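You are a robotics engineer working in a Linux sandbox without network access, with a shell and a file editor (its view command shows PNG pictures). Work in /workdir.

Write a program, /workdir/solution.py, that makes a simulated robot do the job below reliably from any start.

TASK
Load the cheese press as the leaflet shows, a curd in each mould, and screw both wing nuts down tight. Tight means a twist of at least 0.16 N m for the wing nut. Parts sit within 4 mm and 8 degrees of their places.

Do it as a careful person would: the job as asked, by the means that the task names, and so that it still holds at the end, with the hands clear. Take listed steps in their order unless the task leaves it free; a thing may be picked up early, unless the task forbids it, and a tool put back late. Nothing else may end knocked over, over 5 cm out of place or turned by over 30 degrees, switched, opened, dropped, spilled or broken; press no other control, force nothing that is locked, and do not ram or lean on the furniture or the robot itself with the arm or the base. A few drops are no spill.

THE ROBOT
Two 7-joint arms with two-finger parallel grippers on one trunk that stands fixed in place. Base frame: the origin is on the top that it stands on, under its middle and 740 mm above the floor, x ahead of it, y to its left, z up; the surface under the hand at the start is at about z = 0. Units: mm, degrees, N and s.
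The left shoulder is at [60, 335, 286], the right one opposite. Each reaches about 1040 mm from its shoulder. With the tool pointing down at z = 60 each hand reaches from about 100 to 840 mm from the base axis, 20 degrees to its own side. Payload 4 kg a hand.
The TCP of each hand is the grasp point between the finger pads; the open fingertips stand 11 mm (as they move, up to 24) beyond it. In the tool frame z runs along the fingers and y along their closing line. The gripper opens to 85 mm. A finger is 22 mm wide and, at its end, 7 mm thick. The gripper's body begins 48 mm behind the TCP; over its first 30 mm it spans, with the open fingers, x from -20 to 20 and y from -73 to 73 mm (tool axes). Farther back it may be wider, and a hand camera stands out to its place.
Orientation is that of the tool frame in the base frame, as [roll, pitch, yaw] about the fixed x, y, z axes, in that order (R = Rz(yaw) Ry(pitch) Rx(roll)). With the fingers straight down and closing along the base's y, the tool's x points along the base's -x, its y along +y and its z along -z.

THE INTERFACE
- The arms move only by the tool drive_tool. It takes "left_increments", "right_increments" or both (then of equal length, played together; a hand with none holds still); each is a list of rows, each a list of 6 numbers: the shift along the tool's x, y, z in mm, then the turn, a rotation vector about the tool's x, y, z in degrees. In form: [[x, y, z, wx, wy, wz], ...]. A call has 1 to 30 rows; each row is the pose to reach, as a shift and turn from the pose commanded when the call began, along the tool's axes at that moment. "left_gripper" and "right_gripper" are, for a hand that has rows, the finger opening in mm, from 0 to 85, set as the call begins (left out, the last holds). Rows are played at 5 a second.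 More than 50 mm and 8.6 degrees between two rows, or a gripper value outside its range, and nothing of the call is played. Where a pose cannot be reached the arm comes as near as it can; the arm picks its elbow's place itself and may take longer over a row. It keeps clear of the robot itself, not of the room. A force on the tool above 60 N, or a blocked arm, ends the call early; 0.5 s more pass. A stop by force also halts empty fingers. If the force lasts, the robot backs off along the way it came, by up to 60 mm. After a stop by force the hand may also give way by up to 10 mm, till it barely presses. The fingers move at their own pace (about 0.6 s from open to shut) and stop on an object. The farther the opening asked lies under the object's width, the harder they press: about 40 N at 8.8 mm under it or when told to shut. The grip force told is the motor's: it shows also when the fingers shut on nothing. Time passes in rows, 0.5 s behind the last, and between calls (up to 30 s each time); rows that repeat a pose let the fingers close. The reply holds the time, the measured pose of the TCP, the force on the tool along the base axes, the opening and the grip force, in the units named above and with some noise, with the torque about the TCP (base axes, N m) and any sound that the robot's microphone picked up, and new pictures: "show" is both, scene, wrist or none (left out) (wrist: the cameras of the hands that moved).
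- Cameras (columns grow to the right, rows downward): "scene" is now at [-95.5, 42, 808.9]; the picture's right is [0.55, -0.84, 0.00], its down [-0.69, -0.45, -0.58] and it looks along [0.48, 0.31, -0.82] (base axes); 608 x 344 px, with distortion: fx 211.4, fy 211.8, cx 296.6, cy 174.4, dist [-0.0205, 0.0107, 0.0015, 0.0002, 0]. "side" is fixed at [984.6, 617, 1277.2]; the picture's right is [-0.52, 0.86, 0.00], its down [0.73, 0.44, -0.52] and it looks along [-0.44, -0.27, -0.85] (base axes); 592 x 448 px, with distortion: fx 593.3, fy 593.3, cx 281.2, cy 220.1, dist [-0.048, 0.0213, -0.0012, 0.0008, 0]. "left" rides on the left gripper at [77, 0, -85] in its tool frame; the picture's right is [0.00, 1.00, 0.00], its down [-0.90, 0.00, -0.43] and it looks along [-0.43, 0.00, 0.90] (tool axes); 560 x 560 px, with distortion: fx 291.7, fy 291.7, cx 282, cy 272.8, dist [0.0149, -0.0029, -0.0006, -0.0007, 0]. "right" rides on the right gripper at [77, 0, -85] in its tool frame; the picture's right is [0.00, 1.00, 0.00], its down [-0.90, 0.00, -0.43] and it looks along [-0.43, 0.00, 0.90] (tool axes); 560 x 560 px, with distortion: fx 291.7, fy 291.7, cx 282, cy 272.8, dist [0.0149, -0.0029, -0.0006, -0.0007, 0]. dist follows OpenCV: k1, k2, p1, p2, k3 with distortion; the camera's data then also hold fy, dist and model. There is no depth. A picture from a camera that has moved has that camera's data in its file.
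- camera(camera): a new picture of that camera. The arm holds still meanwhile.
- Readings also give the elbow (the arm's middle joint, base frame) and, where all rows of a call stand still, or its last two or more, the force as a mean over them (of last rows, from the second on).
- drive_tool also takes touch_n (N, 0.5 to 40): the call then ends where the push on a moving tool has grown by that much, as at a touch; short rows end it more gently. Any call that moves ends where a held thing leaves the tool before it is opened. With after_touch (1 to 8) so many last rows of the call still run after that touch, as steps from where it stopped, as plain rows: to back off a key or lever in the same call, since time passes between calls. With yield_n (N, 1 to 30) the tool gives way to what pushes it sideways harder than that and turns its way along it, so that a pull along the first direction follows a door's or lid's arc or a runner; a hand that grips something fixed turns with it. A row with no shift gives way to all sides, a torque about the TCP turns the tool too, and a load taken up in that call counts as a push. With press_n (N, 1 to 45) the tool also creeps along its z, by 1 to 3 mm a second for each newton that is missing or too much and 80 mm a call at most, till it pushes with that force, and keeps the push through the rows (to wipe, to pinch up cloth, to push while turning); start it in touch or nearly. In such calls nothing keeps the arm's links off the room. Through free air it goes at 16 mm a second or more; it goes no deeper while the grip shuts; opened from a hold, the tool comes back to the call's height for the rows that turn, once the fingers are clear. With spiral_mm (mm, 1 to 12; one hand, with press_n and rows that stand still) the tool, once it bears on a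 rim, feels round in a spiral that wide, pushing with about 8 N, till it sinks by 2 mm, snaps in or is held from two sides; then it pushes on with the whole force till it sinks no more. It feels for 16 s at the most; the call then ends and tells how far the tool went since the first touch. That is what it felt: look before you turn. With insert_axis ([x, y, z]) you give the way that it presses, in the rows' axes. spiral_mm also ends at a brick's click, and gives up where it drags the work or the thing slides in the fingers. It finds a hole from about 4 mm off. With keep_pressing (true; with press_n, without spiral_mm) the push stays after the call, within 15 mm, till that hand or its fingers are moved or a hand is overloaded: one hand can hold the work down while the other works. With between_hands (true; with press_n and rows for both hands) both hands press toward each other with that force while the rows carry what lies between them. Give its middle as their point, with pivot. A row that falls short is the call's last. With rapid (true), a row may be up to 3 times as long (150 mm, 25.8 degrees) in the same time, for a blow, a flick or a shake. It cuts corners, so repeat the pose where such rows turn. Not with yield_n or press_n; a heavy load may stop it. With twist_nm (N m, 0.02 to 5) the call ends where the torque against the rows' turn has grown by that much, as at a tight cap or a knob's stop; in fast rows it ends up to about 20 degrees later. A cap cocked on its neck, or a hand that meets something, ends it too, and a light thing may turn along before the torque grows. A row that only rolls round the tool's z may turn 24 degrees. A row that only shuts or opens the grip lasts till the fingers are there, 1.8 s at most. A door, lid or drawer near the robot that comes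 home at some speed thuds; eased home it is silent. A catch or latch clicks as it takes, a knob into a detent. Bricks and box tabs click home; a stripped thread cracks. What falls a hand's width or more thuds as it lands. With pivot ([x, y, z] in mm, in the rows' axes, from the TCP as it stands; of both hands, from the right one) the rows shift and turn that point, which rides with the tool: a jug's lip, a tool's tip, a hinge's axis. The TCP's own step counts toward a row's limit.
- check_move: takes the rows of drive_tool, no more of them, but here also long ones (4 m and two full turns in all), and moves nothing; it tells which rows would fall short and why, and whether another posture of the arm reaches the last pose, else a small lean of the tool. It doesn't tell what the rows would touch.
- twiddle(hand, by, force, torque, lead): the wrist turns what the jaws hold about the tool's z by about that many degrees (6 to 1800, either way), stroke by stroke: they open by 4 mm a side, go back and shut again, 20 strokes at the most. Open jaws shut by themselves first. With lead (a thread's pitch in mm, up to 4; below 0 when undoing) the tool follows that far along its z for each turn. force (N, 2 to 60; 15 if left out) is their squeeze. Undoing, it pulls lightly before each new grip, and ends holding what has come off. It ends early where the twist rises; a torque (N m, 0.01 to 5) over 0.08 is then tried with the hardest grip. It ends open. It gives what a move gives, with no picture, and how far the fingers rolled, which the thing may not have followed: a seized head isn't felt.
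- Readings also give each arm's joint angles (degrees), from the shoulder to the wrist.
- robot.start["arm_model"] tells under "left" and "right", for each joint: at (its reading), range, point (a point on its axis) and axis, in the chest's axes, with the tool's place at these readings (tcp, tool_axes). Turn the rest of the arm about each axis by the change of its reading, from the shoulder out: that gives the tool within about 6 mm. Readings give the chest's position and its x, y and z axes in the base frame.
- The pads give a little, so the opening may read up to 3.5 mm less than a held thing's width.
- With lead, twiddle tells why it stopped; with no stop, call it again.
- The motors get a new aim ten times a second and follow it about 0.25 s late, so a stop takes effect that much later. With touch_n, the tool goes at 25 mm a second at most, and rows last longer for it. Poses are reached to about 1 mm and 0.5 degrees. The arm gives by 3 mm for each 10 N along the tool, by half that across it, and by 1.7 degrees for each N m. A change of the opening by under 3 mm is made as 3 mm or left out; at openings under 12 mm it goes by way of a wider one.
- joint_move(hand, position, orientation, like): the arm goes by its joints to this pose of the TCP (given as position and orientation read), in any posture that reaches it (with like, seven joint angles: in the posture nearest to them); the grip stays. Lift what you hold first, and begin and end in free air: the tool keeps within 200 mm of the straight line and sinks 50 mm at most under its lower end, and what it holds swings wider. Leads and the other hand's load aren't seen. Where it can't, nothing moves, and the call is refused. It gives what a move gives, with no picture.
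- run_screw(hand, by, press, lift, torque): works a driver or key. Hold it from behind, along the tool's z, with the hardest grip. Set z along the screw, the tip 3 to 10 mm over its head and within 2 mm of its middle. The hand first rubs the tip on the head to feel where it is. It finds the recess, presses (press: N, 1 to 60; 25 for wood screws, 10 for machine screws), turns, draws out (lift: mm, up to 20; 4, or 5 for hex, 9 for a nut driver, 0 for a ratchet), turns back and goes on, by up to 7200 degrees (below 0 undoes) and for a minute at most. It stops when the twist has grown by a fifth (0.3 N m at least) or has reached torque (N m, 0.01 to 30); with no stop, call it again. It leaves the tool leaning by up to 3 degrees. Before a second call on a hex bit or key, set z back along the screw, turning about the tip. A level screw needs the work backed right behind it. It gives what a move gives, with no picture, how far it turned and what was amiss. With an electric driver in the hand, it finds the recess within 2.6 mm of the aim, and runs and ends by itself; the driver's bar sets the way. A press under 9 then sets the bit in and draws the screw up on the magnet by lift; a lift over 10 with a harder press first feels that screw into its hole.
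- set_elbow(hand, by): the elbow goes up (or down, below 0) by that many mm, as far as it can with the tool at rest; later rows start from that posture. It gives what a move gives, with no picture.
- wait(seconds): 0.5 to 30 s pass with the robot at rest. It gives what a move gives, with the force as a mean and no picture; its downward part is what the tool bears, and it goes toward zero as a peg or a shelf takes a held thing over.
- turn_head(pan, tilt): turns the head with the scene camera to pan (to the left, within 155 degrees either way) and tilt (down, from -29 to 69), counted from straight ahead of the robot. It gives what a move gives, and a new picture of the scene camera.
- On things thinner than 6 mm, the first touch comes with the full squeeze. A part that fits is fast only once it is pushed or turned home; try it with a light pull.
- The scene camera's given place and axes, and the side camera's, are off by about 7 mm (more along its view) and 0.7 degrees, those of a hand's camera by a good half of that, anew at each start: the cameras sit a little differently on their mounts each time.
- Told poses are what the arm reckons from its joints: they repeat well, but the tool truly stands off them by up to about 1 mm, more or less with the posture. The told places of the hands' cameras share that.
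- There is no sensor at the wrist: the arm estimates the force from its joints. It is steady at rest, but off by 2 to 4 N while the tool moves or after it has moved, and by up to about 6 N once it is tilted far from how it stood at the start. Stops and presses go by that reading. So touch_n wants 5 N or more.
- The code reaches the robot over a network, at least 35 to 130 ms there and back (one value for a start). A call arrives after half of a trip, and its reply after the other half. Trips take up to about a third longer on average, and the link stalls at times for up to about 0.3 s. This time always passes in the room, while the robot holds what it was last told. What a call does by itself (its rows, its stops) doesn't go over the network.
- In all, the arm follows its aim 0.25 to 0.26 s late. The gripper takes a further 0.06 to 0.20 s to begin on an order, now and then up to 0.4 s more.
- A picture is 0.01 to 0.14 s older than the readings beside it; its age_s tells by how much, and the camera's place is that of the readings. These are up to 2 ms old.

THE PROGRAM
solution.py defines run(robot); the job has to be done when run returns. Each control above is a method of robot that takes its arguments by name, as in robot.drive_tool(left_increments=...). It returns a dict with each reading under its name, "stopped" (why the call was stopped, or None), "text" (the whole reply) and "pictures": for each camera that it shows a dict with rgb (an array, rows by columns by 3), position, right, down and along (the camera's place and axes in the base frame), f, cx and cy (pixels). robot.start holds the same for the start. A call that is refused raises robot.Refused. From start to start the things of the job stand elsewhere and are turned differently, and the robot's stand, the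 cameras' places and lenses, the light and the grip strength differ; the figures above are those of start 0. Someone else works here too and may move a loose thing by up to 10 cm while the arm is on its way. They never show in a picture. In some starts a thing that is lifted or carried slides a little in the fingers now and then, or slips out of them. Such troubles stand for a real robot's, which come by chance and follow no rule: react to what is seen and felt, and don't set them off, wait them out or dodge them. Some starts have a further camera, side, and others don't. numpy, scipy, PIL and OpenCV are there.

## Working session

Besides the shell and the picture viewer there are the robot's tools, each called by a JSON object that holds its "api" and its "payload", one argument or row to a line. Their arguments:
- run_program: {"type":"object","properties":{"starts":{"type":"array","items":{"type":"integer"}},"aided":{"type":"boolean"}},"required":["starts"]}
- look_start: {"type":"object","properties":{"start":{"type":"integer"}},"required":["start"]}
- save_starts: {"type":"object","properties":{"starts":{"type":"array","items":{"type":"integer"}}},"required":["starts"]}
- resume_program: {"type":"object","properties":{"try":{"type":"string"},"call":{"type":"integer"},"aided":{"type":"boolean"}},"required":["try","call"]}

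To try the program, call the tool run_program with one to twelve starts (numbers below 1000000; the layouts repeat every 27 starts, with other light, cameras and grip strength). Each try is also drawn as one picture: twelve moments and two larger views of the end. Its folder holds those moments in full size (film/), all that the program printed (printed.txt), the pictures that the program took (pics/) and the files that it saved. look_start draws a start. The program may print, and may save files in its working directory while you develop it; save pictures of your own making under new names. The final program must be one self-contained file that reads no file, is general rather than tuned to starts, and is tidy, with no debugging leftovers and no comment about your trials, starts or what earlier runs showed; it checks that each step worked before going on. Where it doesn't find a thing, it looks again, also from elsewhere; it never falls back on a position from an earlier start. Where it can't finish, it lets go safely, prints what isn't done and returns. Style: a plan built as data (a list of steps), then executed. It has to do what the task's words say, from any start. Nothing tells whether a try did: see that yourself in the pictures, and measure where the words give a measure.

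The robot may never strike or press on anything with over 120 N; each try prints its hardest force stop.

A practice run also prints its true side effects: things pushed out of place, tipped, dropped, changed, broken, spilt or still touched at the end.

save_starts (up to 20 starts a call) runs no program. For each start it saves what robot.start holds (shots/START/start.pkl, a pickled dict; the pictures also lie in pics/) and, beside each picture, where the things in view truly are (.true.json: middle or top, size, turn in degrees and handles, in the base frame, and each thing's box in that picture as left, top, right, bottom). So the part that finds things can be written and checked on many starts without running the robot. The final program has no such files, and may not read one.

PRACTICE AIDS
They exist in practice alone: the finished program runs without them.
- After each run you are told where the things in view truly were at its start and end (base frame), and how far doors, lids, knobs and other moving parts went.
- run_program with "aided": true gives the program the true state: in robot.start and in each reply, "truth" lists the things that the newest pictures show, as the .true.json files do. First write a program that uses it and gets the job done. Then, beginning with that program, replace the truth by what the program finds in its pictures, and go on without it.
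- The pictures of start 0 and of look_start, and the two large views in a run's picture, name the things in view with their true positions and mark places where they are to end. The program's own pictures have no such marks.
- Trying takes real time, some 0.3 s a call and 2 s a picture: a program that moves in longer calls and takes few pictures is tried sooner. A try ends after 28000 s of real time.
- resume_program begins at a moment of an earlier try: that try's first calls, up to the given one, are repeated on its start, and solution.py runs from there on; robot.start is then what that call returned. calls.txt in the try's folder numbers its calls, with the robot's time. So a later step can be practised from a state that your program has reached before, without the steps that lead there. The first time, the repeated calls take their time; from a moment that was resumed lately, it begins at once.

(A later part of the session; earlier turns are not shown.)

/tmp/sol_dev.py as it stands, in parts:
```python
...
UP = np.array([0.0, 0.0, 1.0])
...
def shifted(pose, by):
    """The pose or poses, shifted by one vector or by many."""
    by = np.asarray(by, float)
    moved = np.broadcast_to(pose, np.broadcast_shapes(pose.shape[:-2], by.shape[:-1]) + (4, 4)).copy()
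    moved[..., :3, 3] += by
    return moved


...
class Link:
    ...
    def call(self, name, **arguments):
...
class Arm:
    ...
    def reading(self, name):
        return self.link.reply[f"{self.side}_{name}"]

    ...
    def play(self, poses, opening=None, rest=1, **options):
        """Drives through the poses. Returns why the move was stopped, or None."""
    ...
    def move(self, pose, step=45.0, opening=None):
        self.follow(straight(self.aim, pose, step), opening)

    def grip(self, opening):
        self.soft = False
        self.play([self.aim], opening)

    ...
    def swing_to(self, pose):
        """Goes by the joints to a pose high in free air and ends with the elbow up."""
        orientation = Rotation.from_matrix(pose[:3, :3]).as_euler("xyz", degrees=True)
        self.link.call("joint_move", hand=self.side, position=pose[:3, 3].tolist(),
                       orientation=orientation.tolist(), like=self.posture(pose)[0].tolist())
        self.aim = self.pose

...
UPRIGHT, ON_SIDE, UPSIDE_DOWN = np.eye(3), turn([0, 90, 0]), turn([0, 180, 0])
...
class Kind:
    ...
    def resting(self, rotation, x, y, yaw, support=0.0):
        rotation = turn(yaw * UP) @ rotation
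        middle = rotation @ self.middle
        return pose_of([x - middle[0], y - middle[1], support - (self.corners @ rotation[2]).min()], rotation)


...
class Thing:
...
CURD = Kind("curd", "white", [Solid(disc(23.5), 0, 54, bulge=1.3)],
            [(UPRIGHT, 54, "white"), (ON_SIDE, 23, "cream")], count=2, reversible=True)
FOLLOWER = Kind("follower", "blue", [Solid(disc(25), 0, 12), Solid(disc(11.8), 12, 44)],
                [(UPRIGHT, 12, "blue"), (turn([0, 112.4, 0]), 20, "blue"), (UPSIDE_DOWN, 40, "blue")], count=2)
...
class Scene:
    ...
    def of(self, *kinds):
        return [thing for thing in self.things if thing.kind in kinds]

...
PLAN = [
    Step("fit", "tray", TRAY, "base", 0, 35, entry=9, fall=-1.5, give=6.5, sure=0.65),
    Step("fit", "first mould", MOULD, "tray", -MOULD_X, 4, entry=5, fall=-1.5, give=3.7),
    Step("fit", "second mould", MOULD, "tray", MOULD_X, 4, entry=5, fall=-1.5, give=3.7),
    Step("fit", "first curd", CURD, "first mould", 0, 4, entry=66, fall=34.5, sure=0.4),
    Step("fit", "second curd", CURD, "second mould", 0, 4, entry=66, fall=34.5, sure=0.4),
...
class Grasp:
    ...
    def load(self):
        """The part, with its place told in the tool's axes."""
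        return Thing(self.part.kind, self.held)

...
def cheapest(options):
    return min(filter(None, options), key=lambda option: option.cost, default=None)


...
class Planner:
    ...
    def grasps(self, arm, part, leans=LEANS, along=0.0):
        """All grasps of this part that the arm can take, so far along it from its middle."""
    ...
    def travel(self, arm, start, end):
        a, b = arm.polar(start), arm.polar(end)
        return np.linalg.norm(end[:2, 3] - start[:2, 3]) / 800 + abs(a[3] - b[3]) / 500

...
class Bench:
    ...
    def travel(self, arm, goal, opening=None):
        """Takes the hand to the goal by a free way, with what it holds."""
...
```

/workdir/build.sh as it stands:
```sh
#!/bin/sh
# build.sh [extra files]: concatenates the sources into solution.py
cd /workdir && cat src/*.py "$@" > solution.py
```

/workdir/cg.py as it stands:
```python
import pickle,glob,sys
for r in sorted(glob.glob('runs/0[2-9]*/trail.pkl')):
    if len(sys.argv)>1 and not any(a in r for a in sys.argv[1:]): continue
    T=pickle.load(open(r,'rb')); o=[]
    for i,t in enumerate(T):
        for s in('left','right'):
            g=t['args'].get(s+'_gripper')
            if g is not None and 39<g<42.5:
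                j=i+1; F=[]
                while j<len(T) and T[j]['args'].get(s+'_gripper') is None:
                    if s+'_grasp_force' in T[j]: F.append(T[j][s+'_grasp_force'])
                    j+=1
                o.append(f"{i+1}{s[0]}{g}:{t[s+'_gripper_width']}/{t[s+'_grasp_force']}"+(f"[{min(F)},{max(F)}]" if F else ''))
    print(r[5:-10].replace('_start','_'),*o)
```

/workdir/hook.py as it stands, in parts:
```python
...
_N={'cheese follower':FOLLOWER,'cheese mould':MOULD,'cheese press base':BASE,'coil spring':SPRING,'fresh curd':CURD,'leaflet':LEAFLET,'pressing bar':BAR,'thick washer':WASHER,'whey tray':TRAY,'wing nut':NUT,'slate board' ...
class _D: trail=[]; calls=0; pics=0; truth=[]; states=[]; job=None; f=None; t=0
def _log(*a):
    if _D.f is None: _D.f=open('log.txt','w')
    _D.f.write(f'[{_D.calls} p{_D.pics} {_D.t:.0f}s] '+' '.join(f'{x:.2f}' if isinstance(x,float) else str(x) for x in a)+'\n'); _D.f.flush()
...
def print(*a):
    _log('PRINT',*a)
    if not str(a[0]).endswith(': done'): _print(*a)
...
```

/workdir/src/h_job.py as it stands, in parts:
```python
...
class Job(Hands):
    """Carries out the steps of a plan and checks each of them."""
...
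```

```bash
cd /workdir && python cg.py 037_ 038_ 039_ 040_ | sed -E 's/ [0-9]+[lr](42.0|39.0[0-9]*|4[01].0[0-9]*):[^ ]*//g' | cut -c1-200; cat exp2.py; cat gl.py
```

```text
037_1000 158l41.5:42.0/0.1[0.0,0.1] 192r41.5:42.4/3.8[3.1,4.0] 227r41.5:42.4/3.5[2.3,3.9]
037_59 158r41.5:43.7/5.2[1.9,3.1] 191r41.5:43.7/0.6[1.7,3.0]
037_81 141l41.5:43.3/3.3[2.4,3.5] 174l41.5:42.9/2.9[2.3,2.9]
037_83 175l41.5:42.5/2.8[2.6,3.8] 210l41.5:42.5/4.0[3.1,3.6]
037_84 149l41.5:42.9/2.7[3.1,3.7] 184r41.5:42.9/2.8[2.7,3.8]
037_88 177r41.5:42.8/2.7[2.3,3.4] 209r41.5:42.8/2.9[2.4,3.3]
037_91 157r41.5:42.8/3.5[3.1,3.7] 187l41.5:42.4/3.6[3.1,3.9]
037_92 157l41.5:42.9/3.1[2.4,3.6] 188l41.5:42.9/3.1[2.2,3.0]
038_101 141l41.5:42.9/3.5[2.3,3.6] 176l41.5:43.2/2.8[2.2,3.1]
038_102 152l41.5:42.8/3.7[1.5,2.8] 191l41.5:42.4/3.1[2.8,3.6]
038_105 152l41.5:42.4/3.7[3.0,3.9] 187r41.5:42.4/3.5[2.9,4.0]
038_107 152r41.5:42.8/2.6[2.3,3.3] 190l41.5:42.8/3.2[2.4,3.7]
038_112 182r41.5:42.8/3.2[2.9,3.8] 212r41.5:42.4/3.6[3.0,4.0]
038_114 160l41.5:42.9/2.4[2.3,3.1] 195l41.5:42.9/3.0[0.0,3.3] 264r41.5:43.3/3.1[2.8,3.3] 286r41.5:43.3/3.4[2.5,3.3]
038_93 149l41.5:42.5/3.2[2.6,3.4] 180l41.5:42.8/3.1[2.7,3.4]
038_94 142l41.5:42.4/3.7[3.2,4.4] 173l41.5:42.8/3.3[2.3,4.0]
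038_98 191r41.5:42.3/3.4[3.0,3.8] 224l41.5:42.3/1.3[1.0,1.4]
038_99 176l41.5:44.0/1.2[0.1,0.7] 200l41.5:42.8/3.2[2.6,3.6] 231l41.5:42.4/3.6[0.0,18.6] 268l41.5:42.4/3.1[2.9,3.6]
039_101 142l41.7:43.2/2.7[2.1,3.4] 173l41.7:43.2/1.9[2.1,3.4]
039_108 243l41.7:43.2/2.9[2.4,3.2] 272l41.7:43.2/3.2[2.2,3.0]
039_109 201r41.7:42.2/3.7[3.4,4.1] 230r41.7:43.2/5.2[2.5,3.7]
039_110 146l41.7:42.7/2.6[2.6,3.4] 178l41.7:42.7/2.9[2.6,3.1]
039_111 149l41.7:43.2/2.8[2.4,3.3] 213r41.7:43.2/2.7[2.2,3.2]
039_113 191r41.7:38.0/12.0[1.1,2.0] 222r41.7:43.2/2.9[2.1,3.0]
039_115 151r41.7:42.9/3.2[2.5,3.4] 181r41.7:42.6/3.7[0.0,3.6] 215r41.7:44.1/8.8[1.4,2.5]
039_116 188r41.7:42.1/3.4[3.0,4.4] 219l41.7:42.5/3.2[3.1,3.7]
039_48 146l41.7:44.4/5.9[0.1,17.9] 180l41.7:41.2/5.0[4.7,5.9]
039_98 217l41.7:42.3/3.1[2.4,3.4] 245l41.7:42.3/4.3[2.8,3.7]
040_109 282l41.7:42.2/3.5[2.7,4.0] 318r41.7:42.9/3.3[2.9,3.8]
040_117 257l41.7:42.5/3.9[3.3,4.4] 285l41.7:42.1/0.2[0.0,0.0] 318r41.7:42.1/3.1[2.8,4.4]
040_118 256r41.7:41.2/5.5[4.9,5.5] 304l41.7:42.8/3.9[1.8,3.1] 347r41.7:44.5/0.9[1.7,2.7] 384l41.7:44.1/4.4[1.7,6.8] 1679l41.57696818207344:41.6/0.1[0.0,0.1]
040_119 280r41.7:44.4/0.5[0.0,3.1] 323l41.7:42.7/2.7[2.6,3.4] 382r41.7:43.2/2.7[0.5,3.0] 417r41.7:44.4/6.7[1.7,2.7]
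040_120 202l41.7:42.8/3.3[2.7,3.5] 229l41.7:42.8/2.6[2.5,3.2]
040_121 180l41.7:43.2/2.5[2.1,3.2] 213l41.7:42.5/3.7[3.2,4.2]
040_122 154r41.7:43.2/2.4[2.1,2.8] 183r41.7:43.7/2.9[2.1,2.6] 209r41.7:43.7/2.0[1.5,2.9]
040_123 283l41.7:40.7/4.8[4.3,5.2] 311l41.7:44.3/0.3[0.1,3.1]
040_124
040_125 220l41.7:42.8/3.2[2.4,3.4] 266l41.7:42.8/3.8[2.6,3.7] 307r41.7:42.0/0.4[0.7,1.6] 342r41.7:36.0/14.5[0.6,1.6] 873r41.57696818207348:42.0/0.0[0.0,0.2]

def _run(robot):
    job=Job(robot,PLAN); T=robot.start['truth']; rng=np.random.default_rng(int(abs(T[0]['centre'][0])*100+robot.start['pictures']['left']['f']*100))
    sc=job.scene; sc.margin=np.full((500,375),100,np.float32)
    T=list(T)+list(job.link.call("turn_head", pan=0, tilt=60)['truth'])
    for t in {(t['name'],*np.round(t['centre'])):t for t in T}.values():
        k=_N[t['name']]; sc.things.append(Thing(k,k.resting(UPRIGHT,*t['centre'][:2],t['yaw'],max(0,t['foot_top_z'][0]))))
    for arm in job.arms:
        arm.move(shifted(arm.aim, max(0, 370 - arm.aim[2, 3]) * UP)); arm.swing_to(arm.parking)
    for part in sc.of(CURD):
        g=cheapest([g for a in job.arms for g in job.planner.grasps(a,part,(0,))])
        if not g: continue
        arm=g.arm
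        try: job.travel(arm,shifted(g.pose,30*UP),63)
        except Trouble: continue
        c=min([np.array(t['centre']) for t in job.link.call('camera',camera=arm.side)['truth'] if t['name']=='fresh curd'],key=lambda c:np.linalg.norm(c-part.middle))
        if np.linalg.norm(c-part.middle)>3: continue
        _log('GRIP new')
        for n in range(12):
            w=41.5
            off=rng.uniform(-.7,.7,2); rec=[]
            p=g.pose@pose_of([*off,3],turn(rng.uniform(-25,25)*UP))
            arm.play([arm.aim]*4+straight(arm.aim,p,5,6),63)
            s=arm.play(straight(p,shifted(p,8*UP),2),w,rest=0); rec.append((arm.width,arm.reading('grasp_force'),bool(s)))
            job.link.call('wait',seconds=0.5); rec.append((arm.width,arm.reading('grasp_force'),False))
            s=arm.play([shifted(p,5*UP)],rest=0); rec.append((arm.width,arm.reading('grasp_force'),bool(s)))
            _log('GRIP',w,'L',' '.join(f"{w}/{f}{'!'*s}" for w,f,s in rec))
        arm.grip(63); arm.move(shifted(g.pose,100*UP))
import glob,sys,numpy as np,collections
C=collections.defaultdict(list)
for r in sorted(glob.glob(f'runs/{sys.argv[1]}*/log.txt')):
    for l in open(r):
        if 'GRIP' not in l: continue
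        a=l.split('GRIP')[1].split()
        if a[0]=='new': print('\n'+r[14:-8],end=': '); continue
        v=np.array([[float(x) for x in s.strip('!').split('/')] for s in a[2:]]); name=a[0][:2]+('d' if a[1]=='19' else '' if a[1]=='0' else a[1])
        ch='!' in l or np.ptp(v[:,0])>.75 or np.ptp(v[:,1])>2.2
        C[name].append(ch); print(f"{name}:{v[-1,0]:.1f}/{v[1:,1].mean():.1f}{'*'*int(ch)}",end=' ')
print(); print({k:(int(sum(v)),len(v)) for k,v in C.items()})
```

```bash
cd /workdir && python gl.py 034 | cut -c1-330; python gl.py 035 | cut -c1-260; python gl.py 036 | cut -c1-230
```

```text
48: 41d:42.8/4.0* 41:42.1/1.9* 41:41.6/1.9* 39d:42.3/3.9* 41:42.3/1.8* 41:42.1/1.4 41:41.6/1.1* 39d:39.6/2.6* 41d:42.1/1.8* 41d:42.3/0.5* 39d:39.6/1.4* 39:39.6/0.1* 39:38.9/9.4* 39d:40.0/10.8* 41:42.1/0.9 39d:40.5/2.6 
48: 41d:44.4/2.4* 41d:51.5/0.1* 39d:40.5/10.2* 39d:49.2/0.8* 39:40.5/3.8 39:40.7/3.6* 39d:39.1/10.2* 41:42.1/2.0* 41:42.1/0.9* 39d:40.0/3.3 41d:42.3/1.0* 39d:40.5/2.3* 41d:42.1/1.5 39d:40.5/3.7 41d:42.3/2.2 39:42.1/1.9* 
59: 39:42.2/3.5* 41:42.6/1.0* 39d:39.9/1.1* 41d:42.2/1.6* 39d:39.5/2.8* 41:42.2/1.1 39d:39.9/1.2* 39d:39.9/2.1 41:42.2/0.7* 41:42.2/0.6* 39:40.3/1.6* 39d:39.9/3.0* 39d:40.3/1.2* 39:39.1/2.7 41d:41.4/0.9* 41:42.2/0.7 
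59: 39:39.5/3.5* 41d:42.6/1.4* 39:40.3/1.3* 41:41.0/1.6 39d:39.1/2.8 41d:42.2/1.6 41:40.7/1.9 41:41.0/1.4 41:41.4/1.6 41:42.6/0.6* 39d:39.9/3.7* 41d:41.0/1.7 39d:39.5/12.7* 39d:40.3/8.9* 41d:41.4/0.7* 39d:39.9/1.8* 
69: 39d:39.7/1.1* 41d:41.9/0.8 39d:40.3/3.5 39d:39.7/2.0 41:42.2/0.6* 39d:40.0/2.0 39d:39.0/2.0 41:41.9/0.7 41d:41.6/2.0 39:39.0/2.4 41d:41.6/0.5 39d:38.4/4.4 41:42.2/0.6 41:41.6/1.3 39:40.0/1.9* 39d:39.0/1.2 
69: 41d:42.9/3.7 39:40.0/0.8* 39d:40.0/2.8 39:40.0/3.5 41:41.6/1.5 39:40.3/1.9* 39d:40.0/2.2 41d:42.2/0.7* 39:40.3/3.0 41:41.6/1.9 41d:41.9/1.6 39:39.0/3.2 41:41.9/0.6* 39:40.0/2.0 41d:42.2/0.8* 39:48.6/1.7* 
70: 41d:42.8/3.7 41d:42.3/3.7 41d:42.8/3.7 41d:42.8/3.2* 41d:42.3/2.2* 39d:40.3/4.9 41d:42.3/2.9 41d:42.3/2.8 39d:40.9/5.2 41d:42.3/2.3 39d:40.9/4.7 39:40.0/3.9* 41d:41.2/2.3 41:41.7/1.8 41:42.3/1.5 41:42.0/1.9 
70: 39:40.9/5.8 39:41.7/6.0* 39:40.9/3.9 39d:40.0/3.5 41d:41.2/1.5 41d:42.0/1.6 39:40.0/3.2* 39:40.0/2.4 41:41.7/1.9 39:39.5/3.1* 41d:42.0/1.2 41:42.0/1.2* 41:41.2/1.8 41:42.0/0.8* 41d:40.9/1.5 41:41.2/1.8 
76: 41d:42.9/3.8 39:41.3/5.4 39d:41.0/5.8 39d:41.0/6.7* 41:42.9/3.2 39d:41.0/5.9 39:41.0/5.7 39d:41.0/6.2 39d:41.3/5.4 41d:42.9/3.7 39:41.0/5.7 41:43.3/3.4 41d:42.5/3.7 41d:42.9/3.7 41d:43.3/3.2 41:42.9/3.3* 
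76: 39d:41.3/5.7 39:40.6/3.5* 39d:41.3/4.5 41:42.1/3.0 41:42.1/2.9 41d:42.5/8.1* 39d:41.0/3.8 39d:41.0/4.8 41:42.5/2.7 41:42.5/2.5 39:40.6/5.2 41:42.5/2.2 41d:42.5/2.9 41d:42.1/2.4 39:40.6/4.9 39d:40.6/4.5 
79: 41d:42.8/3.8 39:41.6/5.0 41:42.4/3.4 41:42.8/3.4 41:42.8/3.5 41:42.8/3.0 39d:40.8/5.9 41d:42.8/3.4 41d:43.2/3.1 39d:40.8/5.8 41:42.8/2.8 39:40.8/5.8 41:42.8/3.0 39:41.2/5.5 39d:41.2/5.2 39d:40.8/5.5 
79: 41:42.8/3.5 39:41.6/4.9 39:41.2/5.2 41d:42.8/2.5* 41:42.8/2.6 39d:41.2/4.0 39:40.8/4.7 39d:41.2/4.0 39:40.8/4.4 39d:41.2/3.6 41:42.4/3.0* 41d:42.4/2.8 41d:42.4/3.0 39d:40.8/4.5 39d:40.0/1.4* 41d:42.0/1.5* 
{'41d': (17, 49), '41': (16, 50), '39d': (20, 54), '39': (17, 39)}

48: 41L:42.3/3.9 41L:41.6/6.9* 41L:41.6/3.6* 41L:41.6/2.4* 41L:43.2/8.5* 41L:40.7/16.1* 41L:42.3/1.6* 41L:42.8/2.4* 41L:41.6/3.0* 41L:40.7/3.4 41L:42.1/4.3* 41L:42.1/3.3* 
48: 41L:42.3/3.5* 41L:42.8/2.2* 41L:42.3/2.2* 41L:43.9/5.7* 41L:39.1/11.4* 41L:41.6/10.1* 41L:51.3/0.3* 41L:42.1/2.5* 41L:42.1/3.7* 41L:42.3/2.1* 41L:40.7/3.5 41L:42.8/3.6* 
59: 41L:40.7/5.8 41L:42.6/3.0* 41L:42.6/2.5* 41L:42.6/2.3 41L:51.7/0.8* 41L:42.2/1.5 41L:41.0/2.0 41L:47.9/0.6* 41L:42.2/1.4 41L:51.7/0.5* 41L:41.0/2.1 41L:41.4/3.0* 
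69: 41L:42.2/3.2 41L:42.9/3.4 41L:42.9/3.3 41L:42.9/3.2 41L:42.2/2.8 41L:42.9/3.1 41L:42.9/3.3 41L:40.3/5.6 41L:42.2/3.5 41L:42.2/3.0 41L:42.2/3.1 41L:42.9/3.5 
69: 41L:42.2/3.4 41L:42.2/3.7 41L:42.9/3.2 41L:42.9/3.3 41L:42.9/3.7 41L:40.6/6.0 41L:42.2/2.9 41L:42.2/3.8 41L:42.2/3.3 41L:42.9/3.8 41L:42.9/3.4 41L:40.6/6.0 
{'41L': (27, 60)}Traceback (most recent call last):
  File "/workdir/gl.py", line 8, in <module>
    v=np.array([[float(x) for x in s.strip('!').split('/')] for s in a[2:]]); name=a[0][:2]+('d' if a[1]=='19' else '' if a[1]=='0' else a[1])
                 ~~~~~^^^
ValueError: could not convert string to float: '1.1]'
```

```bash
cd /workdir && grep -h GRIP runs/034*/log.txt runs/035*/log.txt | grep '!' | sed -E 's/^\[[^]]*\] GRIP//' | head -40 | cut -c1-150
```

```text
 C [ 0.9 -0.1] 50.0/0.2 42.4/3.0! 42.4/2.0
 B [0.7 1.1] 50.8/0.0 47.6/0.0 45.2/0.9 42.4/1.0! 42.0/0.4
 C [-0.8 -0. ] 50.0/0.0 41.6/1.3! 41.6/1.1
 C [0.4 1. ] 49.6/0.0 43.6/1.8! 42.0/1.1
 A [0.8 0.9] 42.8/3.5! 40.4/2.1
 A [ 0.8 -1. ] 41.6/1.0! 41.6/1.9
 B [-0.2 -1.2] 50.8/0.0 48.0/0.0 44.8/0.0 42.8/3.3! 42.0/1.0
 B [-0.9  1.1] 51.5/0.0 47.7/0.3 46.1/0.3! 42.9/7.3! 42.2/1.5
 B [ 0.1 -1.1] 50.9/0.1 48.0/0.0 45.1/0.9 43.2/0.3! 41.3/3.3
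 B [-0.5 -0.1] 51.5/0.1 47.7/0.1 44.8/0.5 41.9/1.3! 41.9/1.8
 B [ 0.6 -0.5] 50.9/0.2 47.7/0.0 44.8/0.8 36.8/15.8! 41.9/2.3
 B [0.3 0.7] 51.2/0.1 48.0/0.0 45.1/0.4 43.2/0.2! 42.2/0.3
 A [ 0.2 -0.6] 41.6/1.4! 41.6/1.3
 C [0.  0.6] 49.6/0.1 41.9/1.7! 41.9/1.2
 A [-0.8  0.8] 41.9/1.1! 41.6/1.3
 C [ 0.9 -0.1] 49.9/0.2 41.9/1.0! 42.2/0.8
 A [0.8 0.9] 42.9/0.1! 51.2/1.2
 C [-0.3 -0.4] 49.6/0.1 43.2/0.1! 43.2/0.7
 A [ 0.5 -0.8] 42.9/0.0! 39.0/22.7
 C [-0.6 -0.2] 49.9/0.0 42.9/0.0! 40.0/4.3
 B [-0.9  1.1] 51.2/0.0 48.4/0.1 44.8/2.5 43.7/4.5! 42.3/2.2
 B [ 0.1 -1.1] 50.7/0.1 47.9/0.0 45.1/1.3! 44.5/0.1! 51.5/0.1
 B [-0.5 -0.1] 51.2/0.0 47.9/0.0 45.1/0.1! 43.1/1.8! 44.0/0.3
 C [-0.   1.2] 49.6/0.1 44.5/0.5! 51.2/0.6
 B [ 0.1 -0.5] 51.2/0.1 47.9/0.0 45.6/0.7 44.0/0.4! 41.7/3.3
 B [0.3 0.7] 51.2/0.0 47.9/0.1 45.6/0.7 42.8/1.9! 51.5/0.1
 B [-0.1 -1.1] 51.5/0.2 47.6/0.0 44.8/0.7 44.5/1.7! 41.7/3.0
 B [0.8 0. ] 51.2/0.0 47.9/0.1 45.6/1.1 44.0/0.2! 37.2/13.3
 B [0.4 0.7] 50.7/0.1 47.9/0.6 45.6/1.3! 43.7/5.8! 42.3/2.9
 B [0.9 0.9] 51.2/0.0 48.4/0.2 45.1/1.4 42.8/1.4! 39.5/19.4
 B [0.3 0.5] 50.7/0.0 47.6/0.0 44.8/0.7 44.0/0.4! 51.2/0.1
 B [0.7 1.1] 51.2/0.1 47.9/0.0 45.1/0.1! 44.0/0.7! 42.0/2.6
 C [-0.8 -0. ] 50.1/0.1 42.8/2.6! 42.8/2.1
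 B [ 0.2 -1.1] 51.2/0.0 47.9/0.0 45.1/0.9 42.3/1.1! 42.3/1.9
 B [ 0.4 -0.6] 51.2/0.0 47.9/0.0 45.1/0.3 42.8/1.1! 42.8/1.8
 C [-0.3 -0.4] 49.6/0.1 42.8/1.1! 42.3/1.2
 C [-0.6 -0.2] 49.6/0.0 44.0/0.3! 42.0/2.4
 41.50 0 44.4/6.1! 51.5/0.0 42.1/3.8
 41.50 0 44.4/1.5! 51.3/0.7 41.6/3.0
 39.30 19 42.1/5.4! 43.2/7.6 42.3/0.2
```

```bash
cd /workdir && python - <<'E'
import pickle
T=pickle.load(open('runs/041_start130/trail.pkl','rb'))
seen=set()
for i,t in enumerate(T):
    if t['name'] not in seen:
        seen.add(t['name']); print(t['name'],[k for k in t if 'right' not in k])
for i in range(280,312):
    t=T[i]; print(i+1,t['name'],t['args'],t.get('time'),t.get('left_position'),t.get('left_gripper_width'),t.get('left_grasp_force'),t.get('left_ft_force'),t.get('stopped'))
E
head -5 runs/041_start130/calls.txt | cut -c1-200
```

```text
drive_tool ['name', 'args', 'stopped', 'time', 'left_position', 'left_orientation', 'left_ft_force', 'left_wrist_torque', 'left_gripper_width', 'left_grasp_force', 'left_joint angles', 'left_elbow', "left joints allow a turn about the tool's z of", 'chest position', 'chest axes', 'head pan, tilt']
joint_move ['name', 'args', 'stopped', 'time', 'left_position', 'left_orientation', 'left_ft_force', 'left_wrist_torque', 'left_gripper_width', 'left_grasp_force', 'left_joint angles', 'left_elbow', 'chest position', 'chest axes', 'head pan, tilt']
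turn_head ['name', 'args', 'stopped', 'time', 'left_position', 'left_orientation', 'left_ft_force', 'left_wrist_torque', 'left_gripper_width', 'left_grasp_force', 'left_joint angles', 'left_elbow', 'chest position', 'chest axes', 'head pan, tilt']
camera ['name', 'args', 'stopped', 'taken']
check_move ['name', 'args', 'stopped', 'every row is in reach']
set_elbow ['name', 'args', 'stopped', 'time', 'left_position', 'left_orientation', 'left_ft_force', 'left_wrist_torque', 'left_gripper_width', 'left_grasp_force', 'left_joint angles', 'left_elbow', 'chest position', 'chest axes', 'head pan, tilt', 'text']
wait ['name', 'args', 'stopped', 'time', 'left_position', 'left_orientation', 'left_ft_force', 'left_mean force', 'left_wrist_torque', 'left_gripper_width', 'left_grasp_force', 'left_joint angles', 'left_elbow', 'chest position', 'chest axes', 'head pan, tilt']
281 drive_tool {} 507.1 [580.4, 136.0, 175.6] 63.2 0.0 [0.2, 0.4, 0.5] None
282 camera {'camera': 'left'} None None None None None None
283 drive_tool {} 508.9 [580.1, 136.2, 110.0] 63.2 0.0 [1.4, 1.5, -0.2] None
284 camera {'camera': 'left'} None None None None None None
285 drive_tool {} 510.3 [579.9, 136.0, 81.0] 63.2 0.0 [0.5, 0.5, 0.9] None
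286 drive_tool {} 511.1 [579.9, 136.0, 82.2] 63.2 0.0 [0.4, 0.3, 0.3] None
287 drive_tool {'touch_n': 7.0} 513.3 [579.6, 135.9, 54.3] 63.2 0.0 [-0.2, 0.3, 1.4] None
288 drive_tool {'left_gripper': 41.7} 515.7 [579.9, 136.0, 62.8] 36.0 13.9 [-0.5, 0.3, 2.6] stopped in row 5 (left hand): the held thing left the tool; the commanded pose is now the measured one
289 wait {'seconds': 0.5} 516.8 [579.9, 136.0, 62.4] 42.0 1.9 [0.7, 0.6, -1.0] None
290 wait {'seconds': 0.5} 517.9 [579.9, 136.0, 62.5] 42.0 1.1 [0.7, 0.5, -1.0] None
291 drive_tool {} 518.9 [580.0, 136.0, 62.4] 42.0 1.7 [0.9, 0.4, -0.4] None
292 wait {'seconds': 0.5} 520.0 [579.9, 136.0, 62.4] 42.0 1.4 [1.0, 0.4, -0.3] None
293 drive_tool {} 521.4 [579.5, 136.5, 86.7] 42.0 1.3 [1.9, 0.0, -0.8] None
294 wait {'seconds': 0.5} 522.5 [579.5, 136.5, 86.6] 42.0 1.7 [1.9, 0.2, -0.8] None
295 check_move {} None None None None None None
296 drive_tool {} 525.9 [436.0, -46.3, 130.5] 42.0 1.3 [1.2, 1.0, -1.1] None
297 drive_tool {} 529.1 [251.6, -142.8, 190.1] 42.0 1.5 [-0.4, 0.7, -0.3] None
298 wait {'seconds': 0.5} 530.2 [251.6, -142.7, 189.9] 42.0 1.9 [-0.3, 0.8, -0.4] None
299 camera {'camera': 'left'} None None None None None None
300 drive_tool {} 531.4 [251.5, -142.6, 197.3] 42.0 1.2 [0.2, 0.1, -1.1] None
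301 wait {'seconds': 0.5} 532.5 [250.4, -142.5, 198.1] 42.0 1.6 [0.3, 0.2, -1.0] None
302 camera {'camera': 'left'} None None None None None None
303 drive_tool {'touch_n': 7.0} 534.6 [250.4, -142.4, 177.3] 42.0 1.7 [-0.2, 1.1, -0.7] None
304 drive_tool {} 535.4 [251.3, -143.9, 178.1] 42.0 1.0 [0.0, 1.4, -1.3] None
305 drive_tool {} 536.2 [251.3, -143.8, 177.7] 42.0 1.3 [0.0, 1.3, -1.2] None
306 drive_tool {} 537.0 [251.6, -142.7, 177.3] 42.0 1.5 [0.1, 1.0, -0.7] None
307 drive_tool {'touch_n': 7.0} 540.6 [251.0, -143.1, 141.1] 42.0 1.2 [0.7, 1.1, 0.4] None
308 drive_tool {'left_gripper': 57.0} 541.8 [251.0, -143.0, 141.6] 57.2 0.0 [0.8, 1.1, 0.6] None
309 drive_tool {} 543.8 [251.0, -142.4, 213.3] 57.2 0.0 [0.9, 0.2, 1.4] None
310 camera {'camera': 'left'} None None None None None None
311 check_move {} None None None None None None
312 drive_tool {'left_gripper': 63.0} 548.1 [440.5, 66.7, 194.3] 63.2 0.1 [0.8, -0.2, -0.3] None
1 1.2 s drive_tool
2 7.3 s joint_move
3 8.3 s drive_tool
4 15.0 s joint_move
5 16.2 s turn_head
```

```bash
cd /workdir && cat > cc.py <<'E'
import pickle,glob,sys,re,numpy as np
rows=[]
for r in sorted(glob.glob('runs/0[3-9]*/trail.pkl')):
    if r[5:8] in('030','031','034','035','036'): continue
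    T=pickle.load(open(r,'rb')); L=open(r.replace('trail.pkl','log.txt')).read(); o=[]
    for i,t in enumerate(T):
        for s in('left','right'):
            g=t['args'].get(s+'_gripper')
            if g in(41.5,41.7) and t[s+'_grasp_force']+abs(t[s+'_gripper_width']-g)>.65:
                j=i+1; F=[t[s+'_grasp_force']];W=[t[s+'_gripper_width']]; st=bool(t['stopped'])
                while j<len(T) and T[j]['args'].get(s+'_gripper') is None:
                    if s+'_grasp_force' in T[j]: F.append(T[j][s+'_grasp_force']);W.append(T[j][s+'_gripper_width'])
                    j+=1
                ch=np.ptp(W)>.6 or st
                first=st or abs(W[0]-W[1])>.5
                o.append(s[0]+('.' if not ch else 'G' if first else 'c'))
    slides=len([m for m in re.findall(r' hold .* d \[([^]]*)\]',L) if abs(float(m.split()[2]))>3.5])
    drops=len(re.findall(r'PRINT (?!.*curd).*(left the tool|slipped)',L))
    ws=[T[i]['time']-T[i-1]['time'] for i in range(1,len(T)) if T[i]['name']=='wait' and 'time' in T[i-1]]
    F=[float(x) for x in re.findall(r'picked w [0-4]\.\d+ F ([\d.]+)',L)]
    q=[np.diff(np.unique([t[s+'_gripper_width'] for t in T if s+'_gripper_width' in t])).min() for s in('left','right')]
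    if o: rows.append((sum(x[1]!='.' for x in o)/len(o),r[5:-10].replace('_start','_'),''.join(o),slides,drops,round(np.median(ws),2) if ws else '',F[:1],np.round(q,1)))
for r in sorted(rows,key=lambda r:r[0]): print(*r[1:])
E
python cc.py
```

```text
Traceback (most recent call last):
  File "/workdir/cc.py", line 21, in <module>
    q=[np.diff(np.unique([t[s+'_gripper_width'] for t in T if s+'_gripper_width' in t])).min() for s in('left','right')]
       ~~~~~~~~~~~~~~~~~~~~~~~~~~~~~~~~~~~~~~~~~~~~~~~~~~~~~~~~~~~~~~~~~~~~~~~~~~~~~~~~~~~~~^^
ValueError: zero-size array to reduction operation minimum which has no identity
```

```bash
cd /workdir && sed -i '/    q=\[/d; s/,np.round(q,1))/)/' cc.py && python cc.py | awk '{printf "%s | ", $0; if (NR%3==0) print ""}'
```

```text
032_68 r.r. 1 3  [35.5] | 032_70 l.l. 0 0  [22.2] | 032_73 l.l. 0 0  [27.2] | 
032_87 l.l. 0 0  [16.8] | 033_84 l. 1 1  [17.3] | 033_85 l.r. 0 0  [33.6] | 
033_89 r.l. 0 0  [25.0] | 033_90 l.l. 0 0  [20.7] | 037_1000 r.r. 0 0 1.0 [32.2] | 
037_81 l.l. 0 0 1.1 [27.4] | 037_83 l.l. 0 1 1.1 [27.8] | 037_84 l.r. 0 1 1.1 [16.8] | 
037_88 r.r. 1 2 1.0 [23.6] | 037_91 r.l. 0 0 1.1 [29.0] | 037_92 l.l. 1 0 1.1 [21.8] | 
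038_101 l.l. 0 0 1.0 [17.1] | 038_105 l.r. 0 0 1.1 [36.8] | 038_107 r.l. 0 0 1.0 [24.5] | 
038_112 r.r. 0 0 1.1 [19.6] | 038_93 l.l. 0 0 1.1 [23.6] | 038_94 l.l. 0 0 1.1 [29.3] | 
039_101 l.l. 0 0 1.05 [17.1] | 039_108 l.l. 2 5 1.1 [18.2] | 039_110 l.l. 0 0 1.1 [24.8] | 
039_111 l.r. 2 2 1.1 [22.9] | 039_116 r.l. 0 0 1.1 [35.5] | 039_98 l.l. 1 2 1.1 [37.6] | 
040_109 l.r. 1 1 1.1 [28.6] | 040_117 l.r. 2 3 1.1 [34.6] | 040_120 l.l. 0 0 1.1 [22.0] | 
040_121 l.l. 0 0 1.1 [18.5] | 040_122 r.r.r. 2 0 1.1 [18.5] | 041_124 l.l. 1 0 1.1 [37.9] | 
041_127 l.l. 1 1 1.1 [28.3] | 041_134 r.l. 0 0 1.1 [38.2] | 038_114 l.lcr.r. 2 0 1.1 [26.8] | 
032_79 lGl.l. 0 0  [26.0] | 041_133 l.l.l.lGrG 1 0 1.0 [30.7] | 032_69 lGl. 0 0  [28.7] | 
032_76 l.lG 0 0  [23.6] | 032_77 r.rG 0 0  [16.5] | 033_1000 rGr. 0 0  [32.4] | 
033_88 rGr. 1 0  [23.8] | 038_102 lGl. 1 0 1.0 [30.6] | 038_98 r.lG 2 1 1.1 [37.6] | 
038_99 lGl.lGl. 0 0 1.1 [17.9] | 039_109 r.rG 1 2 1.1 [28.2] | 039_113 rGr. 1 0 1.0 [16.2] | 
039_48 lGl. 1 0 1.1 [17.7] | 040_123 l.lG 1 0 1.1 [18.5] | 041_126 l.lGl.rG 1 0 1.1 [26.2] | 
041_130 lGl. 1 0 1.1 [32.1] | 041_132 lGr.rGr. 2 2 1.1 [33.9] | 039_115 r.rcrG 1 1 1.1 [39.1] | 
040_118 r.lGrGlG 2 0 1.1 [19.0] | 040_119 rGl.rGrG 1 0 1.1 [19.8] | 040_125 l.lGrGrG 2 0 1.1 [39.5] | 
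037_59 rGrG 2 1 1.1 [22.9] | 
```

```bash
cd /workdir && python - <<'E'
import pickle,glob,numpy as np,collections
E=[];D=collections.defaultdict(list)
for r in sorted(glob.glob('runs/0[34]*/trail.pkl')):
    if r[5:8] in('030','031','034','035','036'): continue
    T=pickle.load(open(r,'rb')); last={}
    for i,t in enumerate(T):
        for s in('left','right'):
            g=t['args'].get(s+'_gripper')
            if g is not None and 'time' in T[i-1]:
                if g in (25,62) and last.get(s) in (25,62) and last[s]!=g:
                    E.append((g,t[s+'_gripper_width']-g,t['time']-T[i-1]['time'],t[s+'_grasp_force'])); D[r[5:-10]].append(E[-1][2])
                last[s]=g
            elif g is not None: last[s]=g
E=np.array(E); print(len(E))
for g in(25,62):
    e=E[E[:,0]==g]; print(g,np.percentile(e[:,1],[0,1,10,50,90,99,100]),np.percentile(e[:,2],[0,1,10,50,70,80,90,99,100]))
print({k.replace('_start','_'):round(float(np.mean(v)),2) for k,v in D.items()})
E
grep -h GRIP runs/034*/log.txt | sed -E 's/^\[[^]]*\] GRIP//' | head -44 | cut -c1-150
```

```text
2160
25 [-0.7 -0.7 -0.3  0.2  0.5  0.7  0.7] [1.1 1.1 1.3 1.4 1.4 1.4 1.4 1.8 2.2]
62 [-0.6 -0.5 -0.3  0.3  0.6  0.9  0.9] [1.1   1.1   1.3   1.4   1.4   1.4   1.5   1.921 2.2  ]
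{'032_68': 1.39, '032_69': 1.4, '032_70': 1.41, '032_73': 1.32, '032_76': 1.52, '032_77': 1.4, '032_79': 1.34, '032_87': 1.37, '033_1000': 1.34, '033_85': 1.31, '033_88': 1.32, '033_89': 1.41, '033_90': 1.38, '037_1000': 1.34, '037_59': 1.41, '037_81': 1.43, '037_83': 1.37, '037_84': 1.38, '037_88': 1.37, '037_91': 1.37, '037_92': 1.37, '038_102': 1.33, '038_105': 1.35, '038_107': 1.35, '038_112': 1.44, '038_114': 1.4, '038_93': 1.42, '038_94': 1.38, '038_99': 1.44, '039_101': 1.35, '039_108': 1.4, '039_109': 1.39, '039_110': 1.41, '039_111': 1.36, '039_113': 1.37, '039_115': 1.38, '039_116': 1.35, '039_48': 1.39, '039_98': 1.36, '040_109': 1.39, '040_117': 1.38, '040_118': 1.36, '040_119': 1.41, '040_120': 1.41, '040_121': 1.38, '040_122': 1.35, '040_123': 1.38, '040_125': 1.4, '041_124': 1.39, '041_126': 1.38, '041_127': 1.4, '041_130': 1.4, '041_133': 1.35, '041_134': 1.46}
 A [0.  1.1] 42.8/3.8 42.8/4.3
 B [-0.9  1.1] 51.6/0.1 47.6/0.8 45.2/1.4 42.4/3.4 42.4/3.9
 C [-0.5 -0.2] 50.0/0.0 42.4/3.9 42.8/5.0
 A [ 0.8 -0.2] 42.8/3.5 42.8/4.3
 B [ 0.1 -1.1] 51.6/0.1 47.6/0.5 45.2/1.2 42.4/3.3 42.4/3.9
 C [0.6 0.1] 50.0/0.1 42.8/4.0 42.8/3.8
 A [-0.4  0.7] 42.8/3.2 42.8/4.0
 B [-0.5 -0.1] 51.6/0.0 47.6/0.6 45.2/1.3 42.4/3.6 42.4/4.4
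 C [-0.9 -0.2] 50.0/0.1 42.4/4.0 42.8/4.7
 A [-0.7 -0.6] 42.8/3.9 42.8/4.0
 B [ 0.6 -0.5] 51.6/0.0 47.6/0.2 45.2/1.9 42.4/3.5 42.4/4.1
 C [-0.   1.2] 50.0/0.1 42.4/4.1 42.4/3.8
 A [1.1 0.5] 42.4/4.3 42.8/3.8
 B [ 0.1 -0.5] 51.2/0.1 48.4/0.1 44.8/2.3 42.4/4.2 42.4/4.1
 C [-0.8  1.1] 50.0/0.0 42.0/4.9 42.0/4.3
 A [ 0.  -0.9] 42.8/3.6 43.2/4.1
 B [0.3 0.7] 50.8/0.1 48.0/0.0 44.8/2.3 42.8/4.1 42.8/4.2
 C [0.3 1. ] 50.4/0.0 42.8/3.6 42.8/3.8
 A [-1.1  0.1] 42.8/3.5 42.8/3.4
 B [-0.1 -1.1] 50.8/0.0 48.0/0.1 44.4/1.7 42.8/4.2 42.8/4.2
 C [0.3 0.8] 50.4/0.1 42.8/4.0 42.8/3.9
 A [ 0.2 -0.6] 42.8/3.1 42.8/3.7
 B [0.8 0. ] 50.8/0.0 48.0/0.5 44.4/2.2 42.8/3.6 42.8/4.0
 C [0.  0.6] 50.4/0.1 42.8/3.7 42.8/4.1
 A [-0.8  0.8] 42.4/3.9 42.4/4.1
 B [0.4 0.7] 51.2/0.1 48.4/0.1 41.2/21.8 42.4/3.1 42.4/3.3
 C [-0.7  0.7] 50.4/0.2 42.4/3.9 42.4/3.5
 A [-0.7 -1. ] 42.4/3.5 42.4/3.0
 B [0.9 0.9] 51.2/0.2 48.4/0.3 44.8/1.4 42.0/3.7 42.0/3.2
 C [ 0.9 -0.1] 50.0/0.2 42.4/3.0! 42.4/2.0
 A [-0.5 -1.2] 42.0/2.2 42.0/1.9
 B [0.3 0.5] 50.8/0.1 48.0/0.1 45.2/0.6 41.6/2.0 41.6/2.3
 C [ 0.8 -0.5] 49.6/0.1 42.4/2.2 42.4/2.0
 A [-0.7  0.3] 42.0/2.2 42.0/2.5
 B [0.7 1.1] 50.8/0.0 47.6/0.0 45.2/0.9 42.4/1.0! 42.0/0.4
 C [-0.8 -0. ] 50.0/0.0 41.6/1.3! 41.6/1.1
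 A [ 0.9 -0.2] 42.0/1.1 42.0/1.1
 B [ 0.2 -1.1] 51.2/0.0 48.0/0.1 45.2/0.1 36.0/14.1 42.4/8.5
 C [0.4 1. ] 49.6/0.0 43.6/1.8! 42.0/1.1
 A [0.8 0.9] 42.8/3.5! 40.4/2.1
 B [ 0.4 -0.6] 51.2/0.0 48.0/0.1 45.2/0.1 41.6/1.3 41.6/2.1
 C [ 0.6 -0.7] 49.6/0.1 42.0/0.7 42.0/1.3
 A [ 0.8 -1. ] 41.6/1.0! 41.6/1.9
 B [ 0.8 -0.8] 51.6/0.1 47.6/0.2 44.4/0.1 42.0/1.1 42.0/0.8
```

```bash
cd /workdir && cat > exp3.py <<'E'

def _run(robot):
    job=Job(robot,PLAN); T=robot.start['truth']; rng=np.random.default_rng(1)
    sc=job.scene; sc.margin=np.full((500,375),100,np.float32)
    T=list(T)+list(job.link.call("turn_head", pan=0, tilt=60)['truth'])
    for t in {(t['name'],*np.round(t['centre'])):t for t in T}.values():
        k=_N[t['name']]; sc.things.append(Thing(k,k.resting(UPRIGHT,*t['centre'][:2],t['yaw'],max(0,t['foot_top_z'][0]))))
    for arm in job.arms:
        arm.move(shifted(arm.aim, max(0, 370 - arm.aim[2, 3]) * UP)); arm.swing_to(arm.parking)
    def goto(part,name):
        for _ in range(2):
            g=cheapest([g for a in job.arms for g in job.planner.grasps(a,part,(0,))])
            if not g: return
            try: job.travel(g.arm,shifted(g.pose,40*UP),g.opening)
            except Trouble: return
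            c=min([np.array(t['centre']) for t in job.link.call('camera',camera=g.arm.side)['truth'] if t['name']==name],key=lambda c:np.linalg.norm(c-part.middle))
            if np.linalg.norm(c-part.middle)<3: return g
            part.pose=shifted(part.pose,(c-part.middle)*[1,1,0])
    def rd(arm,s=None): return f"{arm.width}/{arm.reading('grasp_force')}{'!' if s else ''}"
    for part in sc.of(FOLLOWER):
        g=goto(part,'cheese follower')
        if not g: continue
        arm=g.arm; arm.move(g.pose,5); arm.grip(14); _log('R shut',rd(arm))
        for w in (25,24.5,24,23.5,23,22.5,22,21,20,18,23,22.5,22,21):
            arm.grip(36); o=[rd(arm)]
            o.append(rd(arm,arm.play([shifted(g.pose,1*UP)],w,rest=0)))
            for _ in range(3): o.append(rd(arm,arm.play([g.pose],rest=0)))
            _log('R',w,*o)
        arm.grip(40); arm.move(shifted(g.pose,100*UP)); break
    for part in sc.of(CURD):
        g=goto(part,'fresh curd')
        if not g: continue
        arm=g.arm; arm.move(g.pose,5); _log('C new')
        for n in range(6):
            arm.play([g.pose]*2,70); o=[rd(arm)]
            o.append(rd(arm,arm.play([shifted(g.pose,3*UP)],41.7,rest=0))); t0=_D.t; p0=_D.pics
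            ts=[job.link.call('camera',camera=arm.side) for _ in range(14)]
            for _ in range(3): o.append(rd(arm,arm.play([shifted(g.pose,3*UP)],rest=0)))
            _log('C',p0,*o,'|',t0,ts[0]['taken'],ts[-1]['taken'])
        arm.grip(63); arm.move(shifted(g.pose,100*UP))
E
./build.sh hook.py exp3.py
```

```text
(no output)
```

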